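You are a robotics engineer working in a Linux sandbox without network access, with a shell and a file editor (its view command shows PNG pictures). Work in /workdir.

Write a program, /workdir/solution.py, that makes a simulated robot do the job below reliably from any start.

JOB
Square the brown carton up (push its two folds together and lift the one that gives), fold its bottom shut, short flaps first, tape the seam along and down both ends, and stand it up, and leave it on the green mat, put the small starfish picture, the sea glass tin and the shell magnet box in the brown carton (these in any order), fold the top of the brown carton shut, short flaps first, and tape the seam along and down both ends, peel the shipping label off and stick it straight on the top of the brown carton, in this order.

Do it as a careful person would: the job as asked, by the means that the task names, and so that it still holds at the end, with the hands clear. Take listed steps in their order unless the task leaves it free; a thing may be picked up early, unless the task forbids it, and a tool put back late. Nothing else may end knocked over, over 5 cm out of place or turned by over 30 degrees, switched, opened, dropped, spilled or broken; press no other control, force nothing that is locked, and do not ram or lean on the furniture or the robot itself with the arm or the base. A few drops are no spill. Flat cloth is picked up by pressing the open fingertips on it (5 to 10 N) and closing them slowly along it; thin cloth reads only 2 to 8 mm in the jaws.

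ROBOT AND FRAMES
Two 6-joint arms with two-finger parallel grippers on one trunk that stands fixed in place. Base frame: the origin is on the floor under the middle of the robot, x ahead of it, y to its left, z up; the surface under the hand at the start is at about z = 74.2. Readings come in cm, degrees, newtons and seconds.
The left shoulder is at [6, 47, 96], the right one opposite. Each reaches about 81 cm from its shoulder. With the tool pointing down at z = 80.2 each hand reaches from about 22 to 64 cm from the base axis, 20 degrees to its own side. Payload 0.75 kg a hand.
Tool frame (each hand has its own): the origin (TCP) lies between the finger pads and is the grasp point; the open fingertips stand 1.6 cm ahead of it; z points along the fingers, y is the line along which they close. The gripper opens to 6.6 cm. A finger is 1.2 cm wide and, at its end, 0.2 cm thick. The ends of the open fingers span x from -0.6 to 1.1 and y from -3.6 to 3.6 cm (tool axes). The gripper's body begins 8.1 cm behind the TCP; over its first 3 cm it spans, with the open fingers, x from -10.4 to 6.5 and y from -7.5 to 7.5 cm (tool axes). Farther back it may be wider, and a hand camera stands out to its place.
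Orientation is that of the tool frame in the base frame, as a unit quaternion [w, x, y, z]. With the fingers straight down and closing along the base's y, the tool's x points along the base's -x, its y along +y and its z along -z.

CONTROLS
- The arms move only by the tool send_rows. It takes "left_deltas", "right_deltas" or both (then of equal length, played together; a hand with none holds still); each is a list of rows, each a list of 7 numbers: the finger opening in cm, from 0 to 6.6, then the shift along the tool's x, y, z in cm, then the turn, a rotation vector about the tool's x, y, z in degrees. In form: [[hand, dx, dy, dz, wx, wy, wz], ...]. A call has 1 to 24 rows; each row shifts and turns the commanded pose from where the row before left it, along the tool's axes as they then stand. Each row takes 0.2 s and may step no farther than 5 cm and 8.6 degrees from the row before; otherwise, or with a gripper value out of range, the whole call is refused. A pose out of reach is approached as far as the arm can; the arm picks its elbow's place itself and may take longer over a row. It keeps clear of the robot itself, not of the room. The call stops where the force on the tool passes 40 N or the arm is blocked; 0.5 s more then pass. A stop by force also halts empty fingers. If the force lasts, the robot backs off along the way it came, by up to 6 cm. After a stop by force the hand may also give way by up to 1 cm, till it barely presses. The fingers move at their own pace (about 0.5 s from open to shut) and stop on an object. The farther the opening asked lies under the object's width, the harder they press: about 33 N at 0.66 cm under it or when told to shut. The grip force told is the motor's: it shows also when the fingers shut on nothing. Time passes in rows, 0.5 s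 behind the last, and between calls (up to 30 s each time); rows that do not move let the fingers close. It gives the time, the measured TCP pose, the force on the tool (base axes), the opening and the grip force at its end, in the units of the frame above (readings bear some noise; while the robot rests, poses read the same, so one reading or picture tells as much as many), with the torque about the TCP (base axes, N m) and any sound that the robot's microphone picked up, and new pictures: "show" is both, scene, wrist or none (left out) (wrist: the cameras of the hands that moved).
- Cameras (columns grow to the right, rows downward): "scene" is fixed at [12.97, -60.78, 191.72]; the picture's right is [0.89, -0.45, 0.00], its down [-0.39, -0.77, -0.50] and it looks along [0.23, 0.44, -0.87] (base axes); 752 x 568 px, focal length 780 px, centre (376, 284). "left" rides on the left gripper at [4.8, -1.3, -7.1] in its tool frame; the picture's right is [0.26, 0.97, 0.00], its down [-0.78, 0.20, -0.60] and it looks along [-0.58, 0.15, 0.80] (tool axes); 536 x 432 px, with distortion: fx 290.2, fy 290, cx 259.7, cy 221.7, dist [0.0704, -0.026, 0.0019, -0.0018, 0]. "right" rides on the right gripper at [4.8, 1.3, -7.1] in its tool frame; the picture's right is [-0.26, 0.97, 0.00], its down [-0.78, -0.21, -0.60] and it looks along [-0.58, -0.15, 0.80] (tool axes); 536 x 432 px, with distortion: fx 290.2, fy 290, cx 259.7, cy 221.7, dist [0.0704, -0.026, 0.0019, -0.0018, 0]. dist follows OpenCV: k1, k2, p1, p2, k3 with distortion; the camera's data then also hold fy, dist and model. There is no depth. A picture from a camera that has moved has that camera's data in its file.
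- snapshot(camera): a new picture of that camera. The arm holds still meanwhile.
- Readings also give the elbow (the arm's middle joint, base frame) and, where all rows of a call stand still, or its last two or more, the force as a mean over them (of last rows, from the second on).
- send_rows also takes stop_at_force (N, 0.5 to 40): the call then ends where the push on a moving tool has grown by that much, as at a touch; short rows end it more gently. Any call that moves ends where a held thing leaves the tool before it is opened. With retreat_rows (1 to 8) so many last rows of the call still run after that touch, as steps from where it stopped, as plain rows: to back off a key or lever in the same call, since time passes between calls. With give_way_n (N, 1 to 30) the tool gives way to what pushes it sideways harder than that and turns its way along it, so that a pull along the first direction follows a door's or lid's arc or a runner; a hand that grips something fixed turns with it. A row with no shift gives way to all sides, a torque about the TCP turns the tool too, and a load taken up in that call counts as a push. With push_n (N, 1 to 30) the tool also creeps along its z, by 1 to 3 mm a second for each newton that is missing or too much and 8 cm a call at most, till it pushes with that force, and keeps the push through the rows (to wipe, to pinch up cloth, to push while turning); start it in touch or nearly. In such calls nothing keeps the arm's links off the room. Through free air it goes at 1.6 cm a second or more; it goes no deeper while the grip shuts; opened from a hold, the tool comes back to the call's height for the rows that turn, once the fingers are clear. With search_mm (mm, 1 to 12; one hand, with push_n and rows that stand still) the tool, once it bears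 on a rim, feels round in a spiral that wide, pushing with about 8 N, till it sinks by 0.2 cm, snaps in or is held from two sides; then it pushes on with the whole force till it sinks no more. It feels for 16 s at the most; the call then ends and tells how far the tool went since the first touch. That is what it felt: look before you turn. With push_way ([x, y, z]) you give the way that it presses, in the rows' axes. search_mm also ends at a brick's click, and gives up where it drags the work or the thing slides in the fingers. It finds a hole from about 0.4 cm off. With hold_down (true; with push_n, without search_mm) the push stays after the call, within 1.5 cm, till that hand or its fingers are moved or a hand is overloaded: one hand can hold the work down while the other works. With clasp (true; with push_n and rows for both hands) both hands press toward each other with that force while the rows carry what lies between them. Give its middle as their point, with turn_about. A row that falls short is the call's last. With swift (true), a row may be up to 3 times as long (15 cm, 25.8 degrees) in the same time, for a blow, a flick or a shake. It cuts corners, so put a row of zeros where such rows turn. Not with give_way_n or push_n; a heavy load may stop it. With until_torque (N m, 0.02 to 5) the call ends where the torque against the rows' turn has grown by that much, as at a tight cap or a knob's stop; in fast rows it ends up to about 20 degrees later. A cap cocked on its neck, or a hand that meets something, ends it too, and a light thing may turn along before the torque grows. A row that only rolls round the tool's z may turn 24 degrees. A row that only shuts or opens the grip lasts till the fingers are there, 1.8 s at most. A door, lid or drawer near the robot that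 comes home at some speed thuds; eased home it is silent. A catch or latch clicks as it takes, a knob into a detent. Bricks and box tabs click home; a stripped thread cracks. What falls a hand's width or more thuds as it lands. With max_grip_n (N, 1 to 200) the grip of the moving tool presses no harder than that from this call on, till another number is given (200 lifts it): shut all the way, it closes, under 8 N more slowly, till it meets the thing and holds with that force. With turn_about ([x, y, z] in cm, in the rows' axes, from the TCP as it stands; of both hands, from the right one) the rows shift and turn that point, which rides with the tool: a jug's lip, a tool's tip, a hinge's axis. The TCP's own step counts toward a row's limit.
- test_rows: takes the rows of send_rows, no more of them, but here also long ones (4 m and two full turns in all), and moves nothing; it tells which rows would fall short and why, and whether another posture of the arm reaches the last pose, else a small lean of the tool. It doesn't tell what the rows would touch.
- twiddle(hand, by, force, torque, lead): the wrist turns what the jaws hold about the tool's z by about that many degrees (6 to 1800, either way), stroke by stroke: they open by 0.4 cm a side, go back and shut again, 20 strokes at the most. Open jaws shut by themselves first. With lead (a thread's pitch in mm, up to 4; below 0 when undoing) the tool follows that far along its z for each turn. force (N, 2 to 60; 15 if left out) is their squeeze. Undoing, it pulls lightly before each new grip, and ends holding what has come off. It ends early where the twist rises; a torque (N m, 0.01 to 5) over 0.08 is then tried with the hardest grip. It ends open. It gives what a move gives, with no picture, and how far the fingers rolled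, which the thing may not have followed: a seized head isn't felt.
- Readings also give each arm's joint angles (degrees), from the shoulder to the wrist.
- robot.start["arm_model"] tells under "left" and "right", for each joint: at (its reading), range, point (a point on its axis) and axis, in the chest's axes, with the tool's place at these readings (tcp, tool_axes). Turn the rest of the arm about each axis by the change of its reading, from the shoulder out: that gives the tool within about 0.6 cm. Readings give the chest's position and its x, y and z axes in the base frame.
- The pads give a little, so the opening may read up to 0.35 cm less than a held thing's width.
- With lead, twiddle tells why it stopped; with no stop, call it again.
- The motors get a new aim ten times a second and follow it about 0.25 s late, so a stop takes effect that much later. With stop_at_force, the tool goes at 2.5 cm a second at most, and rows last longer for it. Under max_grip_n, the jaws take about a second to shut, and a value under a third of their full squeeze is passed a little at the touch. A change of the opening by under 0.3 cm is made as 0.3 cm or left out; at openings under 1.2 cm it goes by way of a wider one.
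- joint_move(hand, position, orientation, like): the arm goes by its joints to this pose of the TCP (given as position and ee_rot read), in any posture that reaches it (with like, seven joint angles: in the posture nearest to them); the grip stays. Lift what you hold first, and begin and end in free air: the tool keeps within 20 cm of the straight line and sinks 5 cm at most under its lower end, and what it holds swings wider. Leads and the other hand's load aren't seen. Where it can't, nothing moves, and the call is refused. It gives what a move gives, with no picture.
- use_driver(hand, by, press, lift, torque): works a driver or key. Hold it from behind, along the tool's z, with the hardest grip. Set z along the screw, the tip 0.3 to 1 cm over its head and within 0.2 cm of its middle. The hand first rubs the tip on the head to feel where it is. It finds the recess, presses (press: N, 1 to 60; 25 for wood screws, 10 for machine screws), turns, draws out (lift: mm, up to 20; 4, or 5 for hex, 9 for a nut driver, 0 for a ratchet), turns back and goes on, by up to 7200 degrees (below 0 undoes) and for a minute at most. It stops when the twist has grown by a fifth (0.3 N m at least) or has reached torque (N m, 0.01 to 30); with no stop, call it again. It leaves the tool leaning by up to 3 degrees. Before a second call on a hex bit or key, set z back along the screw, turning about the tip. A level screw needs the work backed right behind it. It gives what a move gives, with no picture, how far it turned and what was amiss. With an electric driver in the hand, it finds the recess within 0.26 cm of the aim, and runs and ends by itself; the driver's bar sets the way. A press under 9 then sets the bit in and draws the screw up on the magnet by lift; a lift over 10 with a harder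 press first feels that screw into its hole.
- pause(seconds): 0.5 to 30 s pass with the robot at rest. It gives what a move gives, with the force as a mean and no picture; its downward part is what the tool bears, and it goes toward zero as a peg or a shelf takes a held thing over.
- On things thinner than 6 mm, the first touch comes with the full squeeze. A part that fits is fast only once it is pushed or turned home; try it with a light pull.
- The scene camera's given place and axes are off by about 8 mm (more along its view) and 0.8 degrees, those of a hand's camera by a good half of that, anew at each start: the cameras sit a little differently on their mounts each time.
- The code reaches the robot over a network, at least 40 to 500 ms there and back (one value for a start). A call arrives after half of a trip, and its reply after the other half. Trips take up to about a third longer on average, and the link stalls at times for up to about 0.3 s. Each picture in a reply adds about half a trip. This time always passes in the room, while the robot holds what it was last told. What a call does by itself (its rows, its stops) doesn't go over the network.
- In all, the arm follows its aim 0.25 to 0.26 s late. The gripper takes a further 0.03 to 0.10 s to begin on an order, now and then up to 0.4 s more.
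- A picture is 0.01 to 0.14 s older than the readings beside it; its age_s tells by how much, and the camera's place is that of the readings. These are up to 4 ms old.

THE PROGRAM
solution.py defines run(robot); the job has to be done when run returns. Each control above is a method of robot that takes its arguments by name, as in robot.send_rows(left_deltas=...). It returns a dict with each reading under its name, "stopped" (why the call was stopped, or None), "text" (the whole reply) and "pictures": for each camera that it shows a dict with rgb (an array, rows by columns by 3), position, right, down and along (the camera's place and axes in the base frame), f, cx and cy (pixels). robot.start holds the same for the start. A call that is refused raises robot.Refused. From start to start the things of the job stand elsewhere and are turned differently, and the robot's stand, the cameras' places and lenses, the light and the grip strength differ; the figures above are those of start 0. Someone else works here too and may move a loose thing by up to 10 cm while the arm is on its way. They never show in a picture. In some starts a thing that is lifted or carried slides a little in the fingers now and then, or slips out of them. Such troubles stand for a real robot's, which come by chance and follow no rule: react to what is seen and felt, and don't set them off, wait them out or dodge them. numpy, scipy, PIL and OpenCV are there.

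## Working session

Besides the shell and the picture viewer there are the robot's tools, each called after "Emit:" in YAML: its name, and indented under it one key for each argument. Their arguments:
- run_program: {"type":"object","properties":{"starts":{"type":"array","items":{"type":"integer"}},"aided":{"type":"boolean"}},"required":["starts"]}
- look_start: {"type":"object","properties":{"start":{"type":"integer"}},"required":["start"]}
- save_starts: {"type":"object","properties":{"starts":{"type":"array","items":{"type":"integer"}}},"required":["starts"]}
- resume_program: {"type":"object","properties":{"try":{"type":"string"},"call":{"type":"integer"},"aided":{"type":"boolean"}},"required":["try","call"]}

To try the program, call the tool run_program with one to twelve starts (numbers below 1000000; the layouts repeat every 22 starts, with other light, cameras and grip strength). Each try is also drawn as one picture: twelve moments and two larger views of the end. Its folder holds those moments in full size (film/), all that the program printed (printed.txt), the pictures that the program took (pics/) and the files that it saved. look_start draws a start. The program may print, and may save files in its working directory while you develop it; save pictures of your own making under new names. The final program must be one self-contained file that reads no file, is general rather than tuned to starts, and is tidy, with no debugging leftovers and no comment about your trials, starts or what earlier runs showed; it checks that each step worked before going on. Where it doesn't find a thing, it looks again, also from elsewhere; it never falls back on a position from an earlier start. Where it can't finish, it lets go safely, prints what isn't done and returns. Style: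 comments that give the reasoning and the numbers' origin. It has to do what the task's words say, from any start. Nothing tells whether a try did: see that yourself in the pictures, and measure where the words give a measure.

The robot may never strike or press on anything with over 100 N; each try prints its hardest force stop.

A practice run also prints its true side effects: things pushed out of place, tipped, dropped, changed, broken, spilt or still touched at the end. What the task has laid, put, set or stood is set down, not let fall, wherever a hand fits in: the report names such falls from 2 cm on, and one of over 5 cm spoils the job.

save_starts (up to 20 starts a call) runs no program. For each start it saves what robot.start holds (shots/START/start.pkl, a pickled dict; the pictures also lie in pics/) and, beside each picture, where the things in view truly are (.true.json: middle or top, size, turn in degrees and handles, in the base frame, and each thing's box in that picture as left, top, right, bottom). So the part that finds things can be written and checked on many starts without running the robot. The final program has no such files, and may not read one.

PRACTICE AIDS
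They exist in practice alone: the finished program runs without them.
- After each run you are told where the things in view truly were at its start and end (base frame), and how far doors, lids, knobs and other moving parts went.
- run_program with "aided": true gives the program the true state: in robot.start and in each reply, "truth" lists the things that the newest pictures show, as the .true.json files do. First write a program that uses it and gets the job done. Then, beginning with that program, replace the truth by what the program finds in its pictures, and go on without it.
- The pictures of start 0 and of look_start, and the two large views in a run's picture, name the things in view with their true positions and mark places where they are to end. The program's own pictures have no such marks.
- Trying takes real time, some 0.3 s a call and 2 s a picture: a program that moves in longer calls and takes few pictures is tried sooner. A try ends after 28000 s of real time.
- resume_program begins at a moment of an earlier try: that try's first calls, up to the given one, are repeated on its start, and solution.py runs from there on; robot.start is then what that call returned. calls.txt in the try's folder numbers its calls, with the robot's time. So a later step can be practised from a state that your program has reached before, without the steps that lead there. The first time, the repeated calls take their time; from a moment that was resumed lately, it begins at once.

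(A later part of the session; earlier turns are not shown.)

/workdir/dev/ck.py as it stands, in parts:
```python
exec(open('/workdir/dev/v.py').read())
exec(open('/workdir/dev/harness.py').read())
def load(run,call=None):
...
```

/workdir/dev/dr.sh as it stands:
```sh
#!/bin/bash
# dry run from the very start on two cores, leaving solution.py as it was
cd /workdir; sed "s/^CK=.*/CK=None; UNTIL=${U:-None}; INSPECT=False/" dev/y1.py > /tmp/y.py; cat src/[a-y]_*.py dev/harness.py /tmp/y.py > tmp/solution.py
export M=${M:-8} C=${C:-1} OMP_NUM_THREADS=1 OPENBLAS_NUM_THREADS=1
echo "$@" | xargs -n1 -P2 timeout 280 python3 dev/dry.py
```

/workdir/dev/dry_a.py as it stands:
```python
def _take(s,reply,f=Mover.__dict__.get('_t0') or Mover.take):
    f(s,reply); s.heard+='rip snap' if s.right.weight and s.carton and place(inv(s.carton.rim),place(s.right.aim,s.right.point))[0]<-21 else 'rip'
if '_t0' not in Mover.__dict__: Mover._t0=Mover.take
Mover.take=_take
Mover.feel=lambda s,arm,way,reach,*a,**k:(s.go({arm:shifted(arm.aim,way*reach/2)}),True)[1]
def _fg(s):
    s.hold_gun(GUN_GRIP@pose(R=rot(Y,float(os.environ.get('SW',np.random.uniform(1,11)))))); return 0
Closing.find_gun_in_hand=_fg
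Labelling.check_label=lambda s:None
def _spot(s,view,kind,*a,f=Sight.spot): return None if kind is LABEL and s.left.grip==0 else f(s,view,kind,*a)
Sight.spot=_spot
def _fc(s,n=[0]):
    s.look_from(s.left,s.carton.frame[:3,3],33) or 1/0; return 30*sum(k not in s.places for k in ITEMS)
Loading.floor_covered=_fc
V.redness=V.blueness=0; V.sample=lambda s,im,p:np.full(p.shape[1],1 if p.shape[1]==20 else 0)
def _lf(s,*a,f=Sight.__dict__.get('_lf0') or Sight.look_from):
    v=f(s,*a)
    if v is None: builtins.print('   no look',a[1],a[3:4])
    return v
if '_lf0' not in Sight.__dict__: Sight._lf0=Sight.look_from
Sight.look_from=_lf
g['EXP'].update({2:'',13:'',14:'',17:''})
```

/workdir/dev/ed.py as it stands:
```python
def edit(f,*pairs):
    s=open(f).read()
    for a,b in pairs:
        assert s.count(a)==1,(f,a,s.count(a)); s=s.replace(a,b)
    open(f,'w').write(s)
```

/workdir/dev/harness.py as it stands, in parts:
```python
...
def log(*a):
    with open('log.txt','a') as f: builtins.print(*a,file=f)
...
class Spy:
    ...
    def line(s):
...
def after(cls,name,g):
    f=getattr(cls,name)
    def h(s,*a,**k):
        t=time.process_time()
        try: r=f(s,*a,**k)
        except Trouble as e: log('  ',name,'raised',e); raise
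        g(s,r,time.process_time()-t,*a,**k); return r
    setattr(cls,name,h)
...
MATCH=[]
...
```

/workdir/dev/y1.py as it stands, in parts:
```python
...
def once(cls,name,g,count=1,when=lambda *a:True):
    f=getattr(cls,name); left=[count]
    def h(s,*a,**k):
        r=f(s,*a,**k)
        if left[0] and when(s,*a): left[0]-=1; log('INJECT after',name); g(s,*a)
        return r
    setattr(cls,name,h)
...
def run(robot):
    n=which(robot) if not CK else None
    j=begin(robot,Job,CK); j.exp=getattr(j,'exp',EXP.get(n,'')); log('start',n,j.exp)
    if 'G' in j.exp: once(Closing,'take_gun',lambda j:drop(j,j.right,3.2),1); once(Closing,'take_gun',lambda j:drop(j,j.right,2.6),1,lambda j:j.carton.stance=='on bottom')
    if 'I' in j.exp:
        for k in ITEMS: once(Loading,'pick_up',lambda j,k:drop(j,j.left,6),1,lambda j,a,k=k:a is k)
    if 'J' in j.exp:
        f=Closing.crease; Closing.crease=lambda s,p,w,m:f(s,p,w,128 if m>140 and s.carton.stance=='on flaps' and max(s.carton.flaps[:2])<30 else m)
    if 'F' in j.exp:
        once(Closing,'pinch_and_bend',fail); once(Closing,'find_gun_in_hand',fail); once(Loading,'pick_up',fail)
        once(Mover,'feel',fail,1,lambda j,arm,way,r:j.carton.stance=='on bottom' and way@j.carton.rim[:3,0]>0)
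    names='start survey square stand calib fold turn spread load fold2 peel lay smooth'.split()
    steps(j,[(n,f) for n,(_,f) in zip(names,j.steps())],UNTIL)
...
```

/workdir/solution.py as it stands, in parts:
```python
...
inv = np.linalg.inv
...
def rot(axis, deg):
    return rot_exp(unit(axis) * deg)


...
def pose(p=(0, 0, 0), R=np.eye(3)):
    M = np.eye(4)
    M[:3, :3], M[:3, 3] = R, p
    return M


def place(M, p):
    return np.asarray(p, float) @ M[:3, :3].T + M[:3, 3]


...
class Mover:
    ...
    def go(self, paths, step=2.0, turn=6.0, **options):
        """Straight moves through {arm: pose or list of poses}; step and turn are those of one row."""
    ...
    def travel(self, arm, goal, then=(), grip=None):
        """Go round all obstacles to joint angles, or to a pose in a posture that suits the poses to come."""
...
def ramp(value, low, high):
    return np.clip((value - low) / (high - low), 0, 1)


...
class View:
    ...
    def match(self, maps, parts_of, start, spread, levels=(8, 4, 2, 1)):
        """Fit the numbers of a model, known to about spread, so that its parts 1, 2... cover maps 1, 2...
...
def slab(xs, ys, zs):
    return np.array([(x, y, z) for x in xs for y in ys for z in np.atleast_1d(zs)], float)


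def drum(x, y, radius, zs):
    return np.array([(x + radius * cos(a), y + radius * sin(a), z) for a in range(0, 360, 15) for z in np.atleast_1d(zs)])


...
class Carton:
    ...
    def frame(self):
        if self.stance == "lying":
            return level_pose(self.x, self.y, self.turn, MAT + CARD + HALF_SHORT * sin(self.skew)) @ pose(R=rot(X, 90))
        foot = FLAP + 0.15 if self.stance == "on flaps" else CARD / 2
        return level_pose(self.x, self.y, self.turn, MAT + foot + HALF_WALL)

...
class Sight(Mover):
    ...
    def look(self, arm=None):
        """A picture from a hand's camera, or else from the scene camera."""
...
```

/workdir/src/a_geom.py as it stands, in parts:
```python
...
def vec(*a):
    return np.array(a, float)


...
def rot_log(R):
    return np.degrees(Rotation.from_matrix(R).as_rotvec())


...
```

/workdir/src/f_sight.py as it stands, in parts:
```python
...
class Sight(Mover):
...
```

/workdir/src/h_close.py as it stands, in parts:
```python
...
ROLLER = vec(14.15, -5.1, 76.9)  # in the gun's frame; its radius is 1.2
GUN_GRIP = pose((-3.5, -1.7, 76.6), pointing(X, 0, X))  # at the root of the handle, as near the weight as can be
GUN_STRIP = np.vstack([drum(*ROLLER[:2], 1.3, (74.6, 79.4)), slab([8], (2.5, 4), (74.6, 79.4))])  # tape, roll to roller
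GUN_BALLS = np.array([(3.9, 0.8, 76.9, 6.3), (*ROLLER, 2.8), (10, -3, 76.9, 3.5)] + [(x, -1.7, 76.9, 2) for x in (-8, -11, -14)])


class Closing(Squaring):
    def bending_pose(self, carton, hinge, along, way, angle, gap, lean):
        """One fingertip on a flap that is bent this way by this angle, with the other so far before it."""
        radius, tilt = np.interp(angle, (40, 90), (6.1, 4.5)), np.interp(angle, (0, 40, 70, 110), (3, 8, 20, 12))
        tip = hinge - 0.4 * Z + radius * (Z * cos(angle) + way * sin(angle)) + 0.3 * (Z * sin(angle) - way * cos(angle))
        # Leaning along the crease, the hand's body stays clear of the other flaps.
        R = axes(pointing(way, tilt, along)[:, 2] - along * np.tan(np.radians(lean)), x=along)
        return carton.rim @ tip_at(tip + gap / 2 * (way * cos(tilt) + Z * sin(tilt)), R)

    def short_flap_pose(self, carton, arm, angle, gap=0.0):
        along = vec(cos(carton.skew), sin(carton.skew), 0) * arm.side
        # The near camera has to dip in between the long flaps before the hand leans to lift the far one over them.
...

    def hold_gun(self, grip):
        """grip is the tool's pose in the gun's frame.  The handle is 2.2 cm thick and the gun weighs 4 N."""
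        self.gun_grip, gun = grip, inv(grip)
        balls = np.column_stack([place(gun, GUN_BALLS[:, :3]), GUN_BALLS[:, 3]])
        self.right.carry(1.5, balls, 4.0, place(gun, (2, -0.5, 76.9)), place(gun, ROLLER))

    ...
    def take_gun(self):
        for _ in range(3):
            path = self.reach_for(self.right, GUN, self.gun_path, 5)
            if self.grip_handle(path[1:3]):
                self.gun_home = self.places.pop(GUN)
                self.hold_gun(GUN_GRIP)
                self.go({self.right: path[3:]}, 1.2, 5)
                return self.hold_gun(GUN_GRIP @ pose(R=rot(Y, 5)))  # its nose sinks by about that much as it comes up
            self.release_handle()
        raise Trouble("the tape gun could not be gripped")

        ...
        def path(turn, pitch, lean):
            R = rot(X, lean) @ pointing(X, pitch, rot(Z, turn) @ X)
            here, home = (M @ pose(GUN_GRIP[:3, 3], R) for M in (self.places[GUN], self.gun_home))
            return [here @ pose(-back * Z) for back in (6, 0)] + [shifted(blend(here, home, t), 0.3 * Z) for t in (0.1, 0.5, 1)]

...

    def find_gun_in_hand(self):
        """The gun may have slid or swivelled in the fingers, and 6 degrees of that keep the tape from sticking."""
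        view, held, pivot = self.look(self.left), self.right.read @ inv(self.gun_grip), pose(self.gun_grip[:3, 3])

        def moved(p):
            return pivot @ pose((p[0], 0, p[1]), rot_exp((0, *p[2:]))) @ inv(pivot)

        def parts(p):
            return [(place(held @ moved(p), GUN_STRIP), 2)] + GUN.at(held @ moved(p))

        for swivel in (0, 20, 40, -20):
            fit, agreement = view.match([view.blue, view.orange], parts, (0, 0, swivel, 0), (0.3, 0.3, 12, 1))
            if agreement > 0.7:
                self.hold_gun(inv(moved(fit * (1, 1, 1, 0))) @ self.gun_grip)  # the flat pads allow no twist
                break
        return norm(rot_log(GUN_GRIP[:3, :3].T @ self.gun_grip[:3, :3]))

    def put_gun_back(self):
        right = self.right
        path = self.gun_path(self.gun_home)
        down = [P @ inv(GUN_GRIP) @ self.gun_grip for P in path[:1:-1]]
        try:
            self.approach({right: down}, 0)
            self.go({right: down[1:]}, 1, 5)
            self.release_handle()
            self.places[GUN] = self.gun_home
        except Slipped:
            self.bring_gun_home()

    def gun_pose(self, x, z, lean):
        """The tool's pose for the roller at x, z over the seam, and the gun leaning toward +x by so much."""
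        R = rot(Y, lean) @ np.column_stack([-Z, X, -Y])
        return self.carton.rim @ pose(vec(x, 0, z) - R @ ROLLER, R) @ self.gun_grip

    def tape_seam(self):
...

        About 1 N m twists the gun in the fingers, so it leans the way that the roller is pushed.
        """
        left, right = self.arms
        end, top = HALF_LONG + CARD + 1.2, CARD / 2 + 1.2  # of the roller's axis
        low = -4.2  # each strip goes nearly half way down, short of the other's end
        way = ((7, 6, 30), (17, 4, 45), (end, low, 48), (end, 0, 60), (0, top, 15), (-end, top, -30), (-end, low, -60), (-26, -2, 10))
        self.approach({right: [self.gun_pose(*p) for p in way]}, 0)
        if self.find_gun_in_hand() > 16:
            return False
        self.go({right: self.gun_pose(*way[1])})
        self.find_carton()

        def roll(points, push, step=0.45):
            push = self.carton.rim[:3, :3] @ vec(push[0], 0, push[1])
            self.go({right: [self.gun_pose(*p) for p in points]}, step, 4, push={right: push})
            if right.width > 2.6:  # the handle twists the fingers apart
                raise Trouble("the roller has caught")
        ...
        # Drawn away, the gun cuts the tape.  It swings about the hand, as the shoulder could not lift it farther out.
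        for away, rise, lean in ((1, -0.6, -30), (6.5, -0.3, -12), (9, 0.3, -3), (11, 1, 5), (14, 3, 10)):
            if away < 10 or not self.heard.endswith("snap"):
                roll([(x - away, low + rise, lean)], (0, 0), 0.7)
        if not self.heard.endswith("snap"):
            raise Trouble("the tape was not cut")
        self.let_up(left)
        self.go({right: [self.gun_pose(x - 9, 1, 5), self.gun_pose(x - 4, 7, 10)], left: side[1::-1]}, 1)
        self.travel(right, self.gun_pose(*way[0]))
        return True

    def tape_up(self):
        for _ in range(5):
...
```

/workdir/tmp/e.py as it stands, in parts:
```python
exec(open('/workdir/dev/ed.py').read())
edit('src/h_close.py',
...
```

```bash
cd /workdir; cat tmp/r1.py | head -40; cat dev/dry.py; ls runs | tail -20; ls runs/076_start32 | head -30
```

```text
exec(open('/workdir/dev/ck.py').read())
def rawlooks(run):
    f=open(f'runs/{run}/looks.pkl','rb'); raw=[]
    while True:
        try: raw.append(pickle.load(f))
        except EOFError: break
    return raw
run='077_start28'; R=[(l,r) for l,r in zip(looks(run),rawlooks(run)) if l[1]=='right' and 1.5<r[5][1][1]<2.8]
SW=[1,6,10,7,6,6,25,50,49,49]
if __name__=='__main__':
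  ims=[]
  for (l,r),sw in list(zip(R,SW))[:8]:
    v=l[2](); read=r[5][1][0]; held=read@inv(GUN_GRIP@pose(R=rot(Y,sw))); print(l[0],l[4].get('blue tape gun'))
    im=overlay(v,GUN.at(held)); 
    if sw in(1,10,25): ims+=[im,np.uint8(255*np.dstack([v.orange,v.clear*0.3,v.blue])),np.uint8(np.dstack([ramp(v.redness-v.blueness,-1,1.5)]*3)*255)]
  mont(ims,3,1)
# dry run of solution.py: perception replaced by expectations. usage: dry.py start [start...]
import runpy,pickle,sys,os,json,glob,time,numpy as np
os.makedirs('/tmp/dry'+sys.argv[1],exist_ok=True); os.chdir('/tmp/dry'+sys.argv[1])
S=runpy.run_path('/workdir/tmp/solution.py'); g=S['run'].__globals__; globals().update({k:v for k,v in g.items() if not k.startswith('__')})
def go(n):
    open('log.txt','w'); T={}
    for f in glob.glob(f'/workdir/shots/{n}/pics/*.true.json'): T.update({t['name']:t for t in json.load(open(f))['things']})
    class Fake:
        Refused=KeyError
        def __init__(s): s.start=pickle.load(open(f'/workdir/shots/{n}/start.pkl','rb')); s.start['truth']=[]; s.rows=0; s.ck()
        def ck(s):
            if 'CKP' in os.environ:
                c=pickle.load(open(glob.glob('/workdir/runs/%s*/ck_%s.pkl'%tuple(os.environ['CKP'].split(',')))[0],'rb')); s.start['time_s']=c[1]
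                for a in('left','right'): s.start[a+'_joint angles']=np.insert(c[4][a]['motors'],2,0)
        def __getattr__(s,name):
            def f(**k):
                o=dict(s.start); o['text']=''; o['truth']=[]; o['stopped']=None; j=J[0]
                s.rows+=len(k.get('left_deltas',k.get('right_deltas',[]))); o['time_s']=s.rows*0.2+j.robot.n*0.8
                for a in j.arms:
                    M=a.aim; x,y,z,w=Rotation.from_matrix(M[:3,:3]).as_quat()
                    o[a.name+'_position']=M[:3,3]; o[a.name+'_ee_rot']=[w,x,y,z]; o[a.name+'_joint angles']=np.insert(a.q-a.zero,2,0); o[a.name+'_gripper_width']=max(a.grip,W.get(a.name,0.3))
                return o
            return f
    J=[]; W={}
    def begin_(*a,**k): J.append(begin(*a,**k)); return J[0]
    g['begin']=begin_
    def find_mat(s):
        t=T['brown carton inside']; c=vec(*t['top'])+rot(Z,t['yaw'])@vec(7.5,4.24,0); s.carton=Carton('lying',c[0],c[1],t['yaw'],2); s.mat=level_pose(*T['green mat']['top'][:2],0); s.park(*s.arms)
    np.random.seed(n+100*int(os.environ.get('SEED',0)))
    def calib(s,w):
        for a in s.arms:
            if w==5: e=np.random.normal(size=16)*ARM_DOUBT*float(os.environ.get('J',1)); a.adjust(e); a.q=a.q+e[:6]
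            s.park(s.other(a))
            if 'v' in os.environ.get('DRY',''):
                for q,_ in zip(s.grid_views(a),range(3)): s.travel(a,q)
        s.park(*s.arms)
    def find_carton(s,guess=None,*a,**k):
        s.carton=guess or s.carton
        st=[f.name for f in __import__('traceback').extract_stack()]
        if not any(n in st for n in('reach_for_carton','tape_seam','fold_shut')) or 'fold_long_flaps' in st and not getattr(s.carton,'j',0):
            if 'fold_long_flaps' in st and s.jit: return 0
            s.jit='fold_long_flaps' in st
            d=np.random.uniform(-1,1,4)*(1,1,3.5,0)*float(os.environ.get('J',1)); s.carton=s.carton.changed(d); return 2*s.jit
        return 0
    Sight.jit=False
    def spot(s,view,kind,*a):
        t=T.get(TRUE.get(kind.name,kind.name)) or ((lambda p:{'centre':p[:2],'yaw':p[2]})(json.load(open('/workdir/dev/guns.json'))[str(n)]) if kind is GUN else {'centre':[30,45],'yaw':0})
        view.score=1; W['left']={TIN:5.3,MAGNETS:4.9,PICTURE:5.1}.get(kind,0.3) if s.carton.stance=='on bottom' else 0.3; W['right']=2.1 if kind is GUN else 0.3
        return level_pose(*t['centre'][:2],t['yaw']+90*(kind is LABEL))
    class V:
        score=1
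        def search(s,kind,*a): return spot(J[0],s,kind)[:3,3],1
    Sight.bare_mat=lambda s,v:0
    Sight.find_mat=find_mat; Sight.calibrate=calib; Sight.find_carton=find_carton; Sight.spot=spot; Sight.look=lambda s,a=None:V()
    for f in glob.glob('/workdir/dev/dry_*.py'): exec(open(f).read(),{**globals(),**locals()})
    least={}; TW=[]
    def play(s,tracks,*a,**k):
        import traceback
        st=[f.name for f in traceback.extract_stack() if f.filename.endswith('solution.py') and f.name not in('g','h','run','steps','<lambda>','attempt','_tape','close_end')]
        if 'travel' in st and s.right in tracks and s.right.weight:
            R=s.right.frames(np.array(tracks[s.right]))[-1][1]; tw=np.abs(np.cross(s.right.balance,R[:,2])[:,1]*4).max(); TW.append(round(tw))
        if 'travel' not in st:
            st=st[1:] if st[0]=='tape_up' else st
            for arm,Q in tracks.items():
                Q=np.array(Q); m=min((Q-arm.zero-LOW).min(),(HIGH-Q+arm.zero).min(),min(5*arm.ik(arm.fk(q))[1] for q in Q)); w=arm.weight; arm.weight=0; c=arm.clearance(Q,s.things(),fingers=False).min(); arm.weight=w; kk=('.'.join(x[:12] for x in st[:int(os.environ.get('D',1))]),arm.name[0]); least[kk]=np.minimum(least.get(kk,(99,99,99)),(m,c,np.abs(Q[:,4]).min()))
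                if m<float(os.environ.get('V',-9)): mm=np.minimum(Q-arm.zero-LOW,HIGH-Q+arm.zero).min(1); print('   ',n,s.carton.stance,'.'.join(st),arm.name,'%.0f'%m,np.round(Q[mm.argmin()]),np.round(s.carton.turn))
        return PLAY(s,tracks,*a,**k)
    Mover.play=play; t0=time.time()
    S['run'](Fake()); L=open('log.txt').read()
    print(n,'%.0fs cpu'%(time.time()-t0),[l for l in L.split('\n') if l.startswith('==')][-1],'tw',*TW,' '.join('%s.%s:%.0f/%.1f/s%.0f'%(*k,*v) for k,v in least.items() if v[0]<float(os.environ.get('M',6)) or v[1]<float(os.environ.get('C',1)) or v[2]<10))
    for l in L.split('\n'):
        if l.startswith(('TROUBLE','GAVE')): builtins.print('    ',l[:200])
    if 'File "' in L: print(L[L.index('  File "'):][-700:])
PLAY=Mover.play
for n in sys.argv[1:]: go(int(n))
075_start3
075_start4
075_start5
075_start6
075_start7
075_start8
075_start9
076_start13
076_start14
076_start17
076_start19
076_start2
076_start22
076_start23
076_start25
076_start28
076_start31
076_start32
076_start8
077_start28
calls.txt
ck_0.pkl
ck_126.pkl
ck_149.pkl
ck_192.pkl
ck_317.pkl
ck_393.pkl
ck_421.pkl
ck_546.pkl
ck_67.pkl
ck_82.pkl
film
film.png
log.txt
looks.pkl
pics
printed.txt
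solution.py
```

```bash
cd /workdir; cat dev/ed.py; cat > tmp/e1.py <<'EOF'
exec(open('/workdir/dev/ed.py').read())
s=open('/workdir/src/h_close.py').read()
a=s.index('    def find_gun_in_hand(self):'); b=s.index('    def put_gun_back(self):')
s=s[:a]+'''    def fit_gun(self, start, spread):
        """Fit the seat and the swivel of gun_in_hand() to the roll of tape in the hand's own picture."""
        view = self.look(self.right)

        def parts(p):
            return [(place(self.right.read @ gun_in_hand(p[:3], p[3]), corners), number) for corners, number in GUN_ROLL]

        return view.match([ramp(view.blueness - view.redness, 0.1, 0.25), view.card], parts, start, spread, (16, 8, 4))

    def gun_sits_well(self):
        """The gun may swivel in the fingers on its way, and 5 degrees of that, unknown, keep the tape from sticking."""
        (*_, swivel), agreement = self.fit_gun((*self.gun_seat, 8), (0.001, 0.001, 0.001, 15))
        if agreement > 0.7:
            self.hold_gun(swivel)
        return agreement > 0.88 and abs(swivel) < 16 and abs(self.gun_seat[0]) < 1.2

'''+s[b:]
open('/workdir/src/h_close.py','w').write(s)
edit('/workdir/src/h_close.py',
('''GUN_STRIP = np.vstack([drum(*ROLLER[:2], 1.3, (74.6, 79.4)), slab([8], (2.5, 4), (74.6, 79.4))])  # tape, roll to roller
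''','''GUN_ROLL = ((drum(3.6, 0.8, 5.15, (74.6, 79.4)), 2), (drum(3.6, 0.8, 3.5, 79.4), 1))  # the tape and its hub
'''),
('''

class Closing(Squaring):
''','''

def gun_in_hand(seat, swivel):
    """The gun's pose in the tool frame when it is off its seat by so much, and its nose has sunk round the pads."""
    pads = pose(GUN_GRIP[:3, 3] - 0.9 * Z)
    return inv(GUN_GRIP) @ pads @ pose(R=rot(Y, swivel)) @ inv(pads) @ pose(seat)


class Closing(Squaring):
    gun_home = gun_seat = gun_grip = None  # where it lay, how the hand's camera saw it sit, and the tool's pose on it

'''),
('''    def hold_gun(self, grip):
        """grip is the tool's pose in the gun's frame.  The handle is 2.2 cm thick and the gun weighs 4 N."""
        self.gun_grip, gun = grip, inv(grip)
''','''    def hold_gun(self, swivel):
        """The handle is 2.2 cm thick and the gun weighs 4 N, which draw it out of the pads by some 3 mm."""
        gun = gun_in_hand(0.3 * X, swivel)
        self.gun_grip = inv(gun)
'''),
('''                self.hold_gun(GUN_GRIP)
                self.go({self.right: path[3:]}, 1.2, 5)
                return self.hold_gun(GUN_GRIP @ pose(R=rot(Y, 5)))  # its nose sinks by about that much as it comes up
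''','''                self.hold_gun(0)
                self.go({self.right: path[3:5]}, 1.2, 5)
                # With its nose on the table the gun has not swivelled yet: later pictures are compared with this one.
                self.gun_seat = self.fit_gun((0, 0, 0, 1), (0.5, 0.2, 0.5, 0.001))[0][:3]
                self.go({self.right: path[5]}, 1.2, 5)
                return self.hold_gun(5)  # its nose sinks by about that much as it comes up
'''),
('''        if self.find_gun_in_hand() > 16:
''','''        if not self.gun_sits_well():
'''),
('''        self.travel(right, self.gun_pose(*way[0]))
        return True
''','''        self.travel(right, self.gun_pose(*way[0]))
        self.gun_sits_well()
        return True
'''))
EOF
python3 tmp/e1.py; grep -n "gun_grip\|hold_gun" src/*.py; grep -n "in hand\|G\[" runs/077_start28/log.txt | head -20; cat runs/077_start28/solution.py | tail -45
```

```text
def edit(f,*pairs):
    s=open(f).read()
    for a,b in pairs:
        assert s.count(a)==1,(f,a,s.count(a)); s=s.replace(a,b)
    open(f,'w').write(s)
src/h_close.py:18:    gun_home = gun_seat = gun_grip = None  # where it lay, how the hand's camera saw it sit, and the tool's pose on it
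src/h_close.py:144:    def hold_gun(self, swivel):
src/h_close.py:147:        self.gun_grip = inv(gun)
src/h_close.py:189:                self.hold_gun(0)
src/h_close.py:194:                return self.hold_gun(5)  # its nose sinks by about that much as it comes up
src/h_close.py:236:            self.hold_gun(swivel)
src/h_close.py:242:        down = [P @ inv(GUN_GRIP) @ self.gun_grip for P in path[:1:-1]]
src/h_close.py:254:        return self.carton.rim @ pose(vec(x, 0, z) - R @ ROLLER, R) @ self.gun_grip
148:    T bb:90 bt:90 fb:90 ft:90 lb:90 lt:90 lw:89 C[44.2, -2.0, 79.2] y-42 t90 G[0.0 0.2 -0.4] tw0,-1
150:    T bb:90 bt:90 fb:90 ft:90 lb:90 lt:90 lw:89 C[44.2, -2.0, 79.2] y-42 t90 G[0.0 0.1 -0.7] tw1,-6
152:    T bb:90 bt:90 fb:90 ft:90 lb:90 lt:90 lw:89 C[44.2, -2.0, 79.2] y-42 t90 G[0.0 0.0 -0.4] tw-0,-1
155:    T bb:90 bt:90 fb:90 ft:90 lb:90 lt:90 lw:89 C[44.2, -2.1, 79.2] y-42 t90 G[0.4 -0.1 -0.6] tw-0,-5
157:    T bb:90 bt:90 fb:90 ft:90 lb:90 lt:90 lw:89 C[44.2, -2.1, 79.2] y-42 t90 G[0.3 -0.1 -0.6] tw-0,-5
159:    T bb:90 bt:90 fb:90 ft:90 lb:90 lt:90 lw:89 C[44.2, -2.1, 79.2] y-42 t90 G[0.3 -0.0 -0.7] tw-0,-5
161:    T bb:90 bt:90 fb:90 ft:90 lb:90 lt:90 lw:89 C[44.2, -2.1, 79.2] y-42 t90 G[0.3 -0.0 -0.6] tw0,-4
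163:    T bb:90 bt:90 fb:90 ft:90 lb:90 lt:90 lw:89 C[44.2, -2.1, 79.2] y-42 t90 G[0.2 -0.0 -0.6] tw1,-5
165:    T bb:90 bt:90 fb:90 ft:90 lb:90 lt:90 lw:89 C[44.2, -2.1, 79.2] y-42 t90 G[0.2 -0.1 -0.6] tw0,-4
167:    T bb:90 bt:90 fb:90 ft:90 lb:90 lt:90 lw:89 C[44.2, -2.1, 79.2] y-42 t90 G[0.3 -0.1 -0.5] tw0,-4
169:    T bb:90 bt:90 fb:90 ft:90 lb:90 lt:90 lw:89 C[44.2, -2.1, 79.2] y-42 t90 G[0.3 -0.1 -0.6] tw-0,-5
171:    T bb:90 bt:90 fb:90 ft:90 lb:90 lt:90 lw:89 C[44.2, -2.1, 79.2] y-42 t90 G[0.3 -0.1 -0.6] tw0,-4
173:    T bb:90 bt:90 fb:90 ft:90 lb:90 lt:90 lw:89 C[44.2, -2.1, 79.2] y-42 t90 G[0.3 0.0 -0.6] tw0,-5
175:    T bb:90 bt:90 fb:90 ft:90 lb:90 lt:90 lw:89 C[44.2, -2.1, 79.2] y-42 t90 G[0.4 -0.0 -0.5] tw0,-4
178:    T bb:90 bt:90 fb:90 ft:90 lb:90 lt:90 lw:89 C[44.2, -2.1, 79.2] y-42 t90 G[0.4 0.0 -0.6] tw1,-4
180:    T bb:90 bt:90 fb:90 ft:90 lb:90 lt:90 lw:89 C[44.2, -2.1, 79.2] y-42 t90 G[0.3 0.1 -0.6] tw3,-5
182:    T bb:90 bt:90 fb:90 ft:90 lb:90 lt:90 lw:89 C[44.2, -2.1, 79.2] y-42 t90 G[0.4 0.1 -0.6] tw3,-5
184:    T bb:90 bt:90 fb:90 ft:90 lb:90 lt:90 lw:89 C[44.2, -2.1, 79.2] y-42 t90 G[0.3 0.1 -0.6] tw2,-5
186:    T bb:90 bt:90 fb:90 ft:90 lb:90 lt:90 lw:89 C[44.2, -2.1, 79.2] y-42 t90 G[0.3 0.1 -0.6] tw2,-4
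188:    T bb:90 bt:90 fb:90 ft:90 lb:90 lt:90 lw:89 C[44.2, -2.1, 79.2] y-42 t90 G[0.3 0.1 -0.6] tw2,-5
after(Sight,'spot',_spot)
def _look(j,v,t,arm=None):
    with open('looks.pkl','ab') as f: pickle.dump((j.robot.n,arm.name if arm else 'scene',v.pose,np.packbits(v.clear>0),flat({k:x for k,x in j.__dict__.items() if k in('mat','carton','places','held')}),[(a.read,a.width,a.q_read) for a in j.arms],j.robot.fresh),f)
after(Sight,'look',_look)
def _gun(j,r,t):
    G=inv(GUN_GRIP)@j.gun_grip; log('   in hand',place(j.gun_grip,(0,0,0))-GUN_GRIP[:3,3],rot_log(G[:3,:3]),'agree %.2f'%MATCH[-1][0]); j.robot.rd=j.right.read; j.robot.line()
after(Closing,'find_gun_in_hand',_gun)
def _search(v,r,t,kind,*a):
    if kind.name=='label': log('   label on top',r[0],'%.2f'%r[1])
after(View,'search',_search)
after(Loading,'floor_covered',lambda j,r,t: log('   covered %.0f'%r))
after(Closing,'end_is_bare',lambda j,r,t,arm: log('   bare',arm.name,r))
after(Job,'back_off',lambda j,r,t: log('   backed off',j.robot.n))
def _tape(s,f=Closing.tape_up): log('== tape%s call'%('2'*(s.carton.stance=='on bottom')),s.robot.n,'t %.0f'%s.reply['time_s']); return f(s)
Closing.tape_up=_tape
def steps(j,todo,until=None):
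    names=[n for n,_ in todo]
    try:
        for n,f in todo[names.index(j.at) if j.at else 0:]:
            ckpt(j,n)
            if n==until: break
            if not j.attempt(n,f): log('GAVE UP',n); break
        else: ckpt(j,'end')
    except Exception: log(''.join(traceback.format_exc().splitlines(True)[-7:]))
def _still(j,r,t,arm,kind): log('   still there',kind.name,r)
after(Sight,'is_still_there',_still)
def shot(j,name):
    v=j.look(j.right); j.robot.snapshot(camera='scene'); j.robot.rd=j.right.read; j.robot.last=None; log('shot',name,j.robot.n); j.robot.line()
def run(robot):
    j=begin(robot,Job,CK)
    def gun():
        f=Closing.grip_handle
        def gh(s,p):
            r=f(s,p); s.hold_gun(GUN_GRIP); shot(s,'gripped'); return r
        Closing.grip_handle=gh
        j.take_gun(); shot(j,'lifted'); Closing.grip_handle=f
    def tape():
        Closing.find_gun_in_hand=lambda s:(shot(s,'over'),0)[1]
        j.tape_seam(); shot(j,'after')
    def swivel():
        path=j.gun_path(j.gun_home); j.approach({j.right:[path[-1]@inv(GUN_GRIP)@j.gun_grip]},0); shot(j,'back')
        for n in (20,14,10,7,5):
            j.set_grip(0,j.right,max_grip_n=n); shot(j,'grip %d'%n)
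    steps(j,[('load',j.load),('fold2',j.fold_shut),('gun',gun),('tape',tape),('swivel',swivel)],None)
CK=('076_start28',422)
```

```bash
cd /workdir; cat > tmp/e2.py <<'EOF'
exec(open('/workdir/dev/ed.py').read())
edit('/workdir/dev/harness.py',
('''def _gun(j,r,t):
    G=inv(GUN_GRIP)@j.gun_grip; log('   in hand',place(j.gun_grip,(0,0,0))-GUN_GRIP[:3,3],rot_log(G[:3,:3]),'agree %.2f'%MATCH[-1][0]); j.robot.rd=j.right.read; j.robot.line()
after(Closing,'find_gun_in_hand',_gun)
''','''def _gun(j,r,t,*a):
    log('   in hand',r[0],'agree %.2f'%r[1]); j.robot.rd=j.right.read; j.robot.last=None; j.robot.line()
after(Closing,'fit_gun',_gun)
after(Sight,'is_still_there',lambda j,r,t,arm,kind: log('   still there',kind.name,r))
'''))
edit('/workdir/dev/y1.py',("once(Closing,'find_gun_in_hand',fail)","once(Closing,'gun_sits_well',fail)"))
edit('/workdir/dev/dry_a.py',('''def _fg(s):
    s.hold_gun(GUN_GRIP@pose(R=rot(Y,float(os.environ.get('SW',np.random.uniform(1,11)))))); return 0
Closing.find_gun_in_hand=_fg
''','''Closing.fit_gun=lambda s,*a:(vec(0,0,0,float(os.environ.get('SW',np.random.uniform(1,11)))),1)
Sight.is_still_there=lambda s,*a:True
'''))
EOF
python3 tmp/e2.py; grep -l "lost its hold" runs/07[4-7]*/log.txt runs/07[4-7]*/printed.txt; for f in runs/07[4-6]_*/log.txt; do echo $f $(grep -c "held thing left" $f); done | awk '$2>0' | tr '\n' ' '; (dev/dr.sh 0 3 5 9 2>&1 | tail -20)
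```

```text
runs/074_start0/log.txt 1 runs/074_start10/log.txt 2 runs/076_start32/log.txt 1 runs/076_start8/log.txt 1 3 19s cpu == end call 443 t 1042 tw 12 5 4 4 7 12 11 3 12 fold_shut.l:10/9.9/s9 take_gun.r:14/-2.1/s30 tape_seam.r:23/0.5/s25 tape_seam.l:24/10.8/s9 put_gun_back.r:13/-2.9/s20 turn_over.l:17/0.7/s46 load.l:15/-2.2/s32 peel_label.l:25/-1.4/s16
0 23s cpu == end call 432 t 1046 tw 12 1 5 5 5 12 10 2 5 4 12 take_gun.r:12/-5.1/s48 tape_seam.r:24/0.7/s28 put_gun_back.r:16/-4.9/s41 turn_over.l:10/1.0/s42 load.l:21/-2.2/s28 peel_label.l:21/-1.4/s33
5 18s cpu == end call 440 t 1042 tw 12 4 4 8 12 11 3 12 square_up.l:5/-0.5/s30 square_up.r:34/4.5/s9 take_gun.r:9/-2.1/s29 tape_seam.r:28/-0.6/s21 put_gun_back.r:8/-2.9/s22 turn_over.l:16/0.7/s47 load.l:6/-2.2/s31 peel_label.l:31/-1.4/s16
9 20s cpu == end call 442 t 1049 tw 12 1 2 5 6 5 12 11 1 1 5 12 square_up.l:13/0.1/s22 take_gun.r:9/-2.1/s34 tape_seam.r:25/0.1/s25 put_gun_back.r:11/-2.9/s19 turn_over.l:19/0.9/s47 load.l:15/-2.2/s27 peel_label.l:21/-1.5/s30
```

```bash
cd /workdir; for r in 074_start0 074_start10 076_start32 076_start8; do echo "#### $r"; grep -n -B7 -A7 "held thing left" runs/$r/log.txt | cut -c1-190; done
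```

```text
#### 074_start0
114-    T bb:90 bt:-2 fb:90 ft:4 lb:90 lw:88 rb:90 C[34.6, -11.4, 86.6] y-45 t90
115-== gun call 242 t 500
116-   spot tape gun 0.83 [ 48.1 -40.7] 26 err [-0.6 -0.4] -0
117-251  r[ 46.  -44.   78.2] e[ 0.  -0.   0.2] F[ 1 -1  2] g5
118-    T bb:90 bt:-3 fb:90 ft:4 lb:90 lw:88 rb:90 C[34.5, -11.4, 86.6] y-45 t90
119-255  r[ 46.2 -43.5  75.2] e[ 0.3 -0.1  0.1] F[ 1 -1  1] g5
120-257  r[ 45.9 -43.3  75. ] e[-0.   0.  -0.1] F[ 1 -1  5] g2.2
121:258 STOP stopped in row 20 (right hand): the held thing left the tool; the commanded pose is now the measured one
122-258  r[ 64.7 -41.6  85.8] e[0.  0.3 0.4] F[-1  0  0] g0
123-    T bb:87 bt:-2 fb:89 ft:3 lb:90 lw:88 rb:90 C[34.6, -11.4, 86.6] y-45 t90 G[5.0 -3.5 -22.0] tw-43,52
124-259  r[ 64.7 -41.6  86. ] e[0.  0.4 0.5] F[-1  0  0] g0
125-    T bb:86 fb:88 ft:2 lb:90 lw:88 rb:90 C[34.7, -11.3, 86.6] y-45 t90 G[5.0 -3.7 -22.0] tw-43,52
126-== tape call 259 t 535
127-   find_gun_in_hand raised the tape gun has slipped out
128-    ~~~~~~~~~~~~~~~~~~~~~^^
#### 074_start10
302-427  l[47.1 26.5 79.1] e[-0.   0.1 -0. ] F[ 3 -2  0] g6.6
303-    T bb:90 bt:-67 fb:90 ft:-65 lb:90 lw:89 C[49.2, 1.8, 79.2] y-87 t90
304-428  l[46.8 26.5 75.5] e[ 0.1 -0.   0.4] F[1 0 2] g6.6
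305-430  l[46.7 26.6 74.9] e[ 0.   0.1 -0.2] F[1 0 6] g5.1
306-431  l[46.2 26.7 76.4] e[-0.5  0.2 -0.7] F[-1  0 -2] g5.1
307-432  l[46.5 26.5 82.4] e[-0.2  0.  -0.7] F[ 0  0 -2] g5.1
308-433 !! heard: thud
309:433 STOP stopped in row 5 (left hand): the held thing left the tool; the commanded pose is now the measured one
310-439  l[41.8  1.8 95.5] e[ 0.   0.2 -0.5] F[ 4 -4  1] g1
311-    T bb:90 bt:-67 fb:90 ft:-65 lw:89 C[49.2, 1.8, 79.2] y-87 t90
312-440  l[41.8  1.9 95.4] e[-0.   0.2 -0.5] F[ 3 -2  1] g1
313-   spot starfish picture none 0.68
314-   spot starfish picture none 0.61
315-   spot starfish picture none 0.60
316-   spot starfish picture 0.73 [51.4 19.6] -17 err [-0.5  1. ] -0
317-   spot starfish picture 0.69 [51.5 19.2] -20 err [-0.4  0.6] -3
318-459  l[48.9 19.6 77.7] e[-0.8  0.5 -1. ] F[-2  3  1] g6.6
319-    T bb:90 bt:-67 fb:90 ft:-64 lb:90 lt:9 lw:89 C[50.3, -2.9, 79.2] y-96 t90
320-463  l[51.5 19.2 75.5] e[-0.   0.1  0.4] F[-3  2  1] g6.6
321-466  l[51.6 19.3 75. ] e[ 0.   0.1 -0.1] F[-3  3  1] g5.5
322-467  l[51.5 19.4 76.5] e[-0.   0.2 -0.6] F[ 2 -1 -3] g5.4
323:468 STOP stopped in row 4 (left hand): the held thing left the tool; the commanded pose is now the measured one
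324-468  l[51.5 19.3 82.6] e[-0.1  0.1 -0.5] F[-1  0  0] g0.63
325-469  l[51.4 19.3 82.4] e[-0.1  0.1 -0.7] F[ 4 -2 -1] g0
326-471  l[41.7  1.6 95.9] e[-0.1 -0.1  0. ] F[-4  5 -2] g1
327-    T bb:90 bt:-67 ft:-64 lb:90 lt:9 lw:89 C[50.3, -2.9, 79.2] y-96 t90
328-472  l[41.7  1.6 96. ] e[-0.1 -0.1  0.1] F[-4  5 -2] g1
329-   spot starfish picture 0.78 [51.3 19.5] -16 err [-0.4  0.8] -2
330-478  l[50.7 19.4 79.1] e[-0.2 -0.2  0.1] F[-3  1  0] g6.6
#### 076_start32
493-654  r[27.4 10.4 80. ] e[-0.1  0.2 -0.1] F[ 0  5 -7] g2.2
494-    T bt:90 ft:90 lt:90 lw:90 rt:90 C[47.7, -0.8, 79.2] y-47 t90 G[0.5 -0.1 -0.3] tw-1,1
495-655  l[45.9 -2.3 85. ] e[-0.4 -0.  -0.2] F[ 0  0 -1] g0
496-    T bt:90 ft:90 lt:90 lw:90 rt:90 C[47.7, -0.8, 79.2] y-47 t90 G[0.5 -0.0 -0.4] tw-0,0
497-656  l[44.7  4.5 90.7] e[-0.1 -0.1 -0.3] F[ 4 -3 -1] g0 r[30.8  6.7 91. ] e[0.  0.2 0. ] F[ 2  4 -5] g2.2
498-    T bt:90 ft:90 lt:90 lw:90 rt:90 C[47.7, -0.8, 79.2] y-47 t90 G[0.4 0.1 -0.3] tw0,1
499-659 !! heard: thud
500:659 STOP stopped in row 9 (right hand): the held thing left the tool; the commanded pose is now the measured one
501-660  r[ 48.8 -30.6 111.3] e[ 0.1 -0.1  0.1] F[-1  0 -1] g5
502-    T bt:90 ft:90 lt:90 lw:90 rt:90 C[47.7, -0.8, 79.2] y-47 t90
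503-   spot tape gun none 0.39
504-   spot tape gun none 0.47
505-   spot tape gun none 0.00
506-   spot tape gun none 0.44
507-   spot tape gun none 0.59
#### 076_start8
340-   covered 42
341-   spot shell magnet box 0.71 [54.1 34.5] 96 err [-0.  -0.2] 1
342-476  l[53.9 35.  79.6] e[-0.1  0.   0.5] F[-3  2  0] g6.6
343-    T bb:90 bt:-64 fb:90 ft:-62 lb:90 lw:90 rb:90 C[45.8, 2.1, 79.2] y-86 t90
344-478  l[54.  34.4 75.1] e[-0.1 -0.1  0. ] F[-1  1  1] g6.6
345-479  l[54.1 34.4 75.1] e[ 0.  -0.1  0. ] F[-2  2  2] g4.9
346-480  l[54.  34.4 76.7] e[-0.1 -0.2 -0.4] F[ 0  0 -3] g4.9
347:481 STOP stopped in row 4 (left hand): the held thing left the tool; the commanded pose is now the measured one
348-481  l[54.1 34.4 81.9] e[ 0.  -0.1 -1.2] F[-2  0 -2] g2.8
349-482  l[54.3 34.2 82.8] e[ 0.2 -0.1  0.9] F[ 0  0 -1] g5.5
350-    T bb:90 bt:-64 fb:90 ft:-62 lb:90 lw:90 C[45.8, 2.1, 79.2] y-86 t90
351-483  l[54.3 34.8 87.6] e[ 0.3 -0.1  0.8] F[-2  0 -2] g5.5
352-   covered 42
353-   spot shell magnet box 0.72 [54.2 34.7] 96 err [0.  0.1] -0
354-   spot shell magnet box 0.71 [54.  34.6] 96 err [-0.2 -0. ] -0
```

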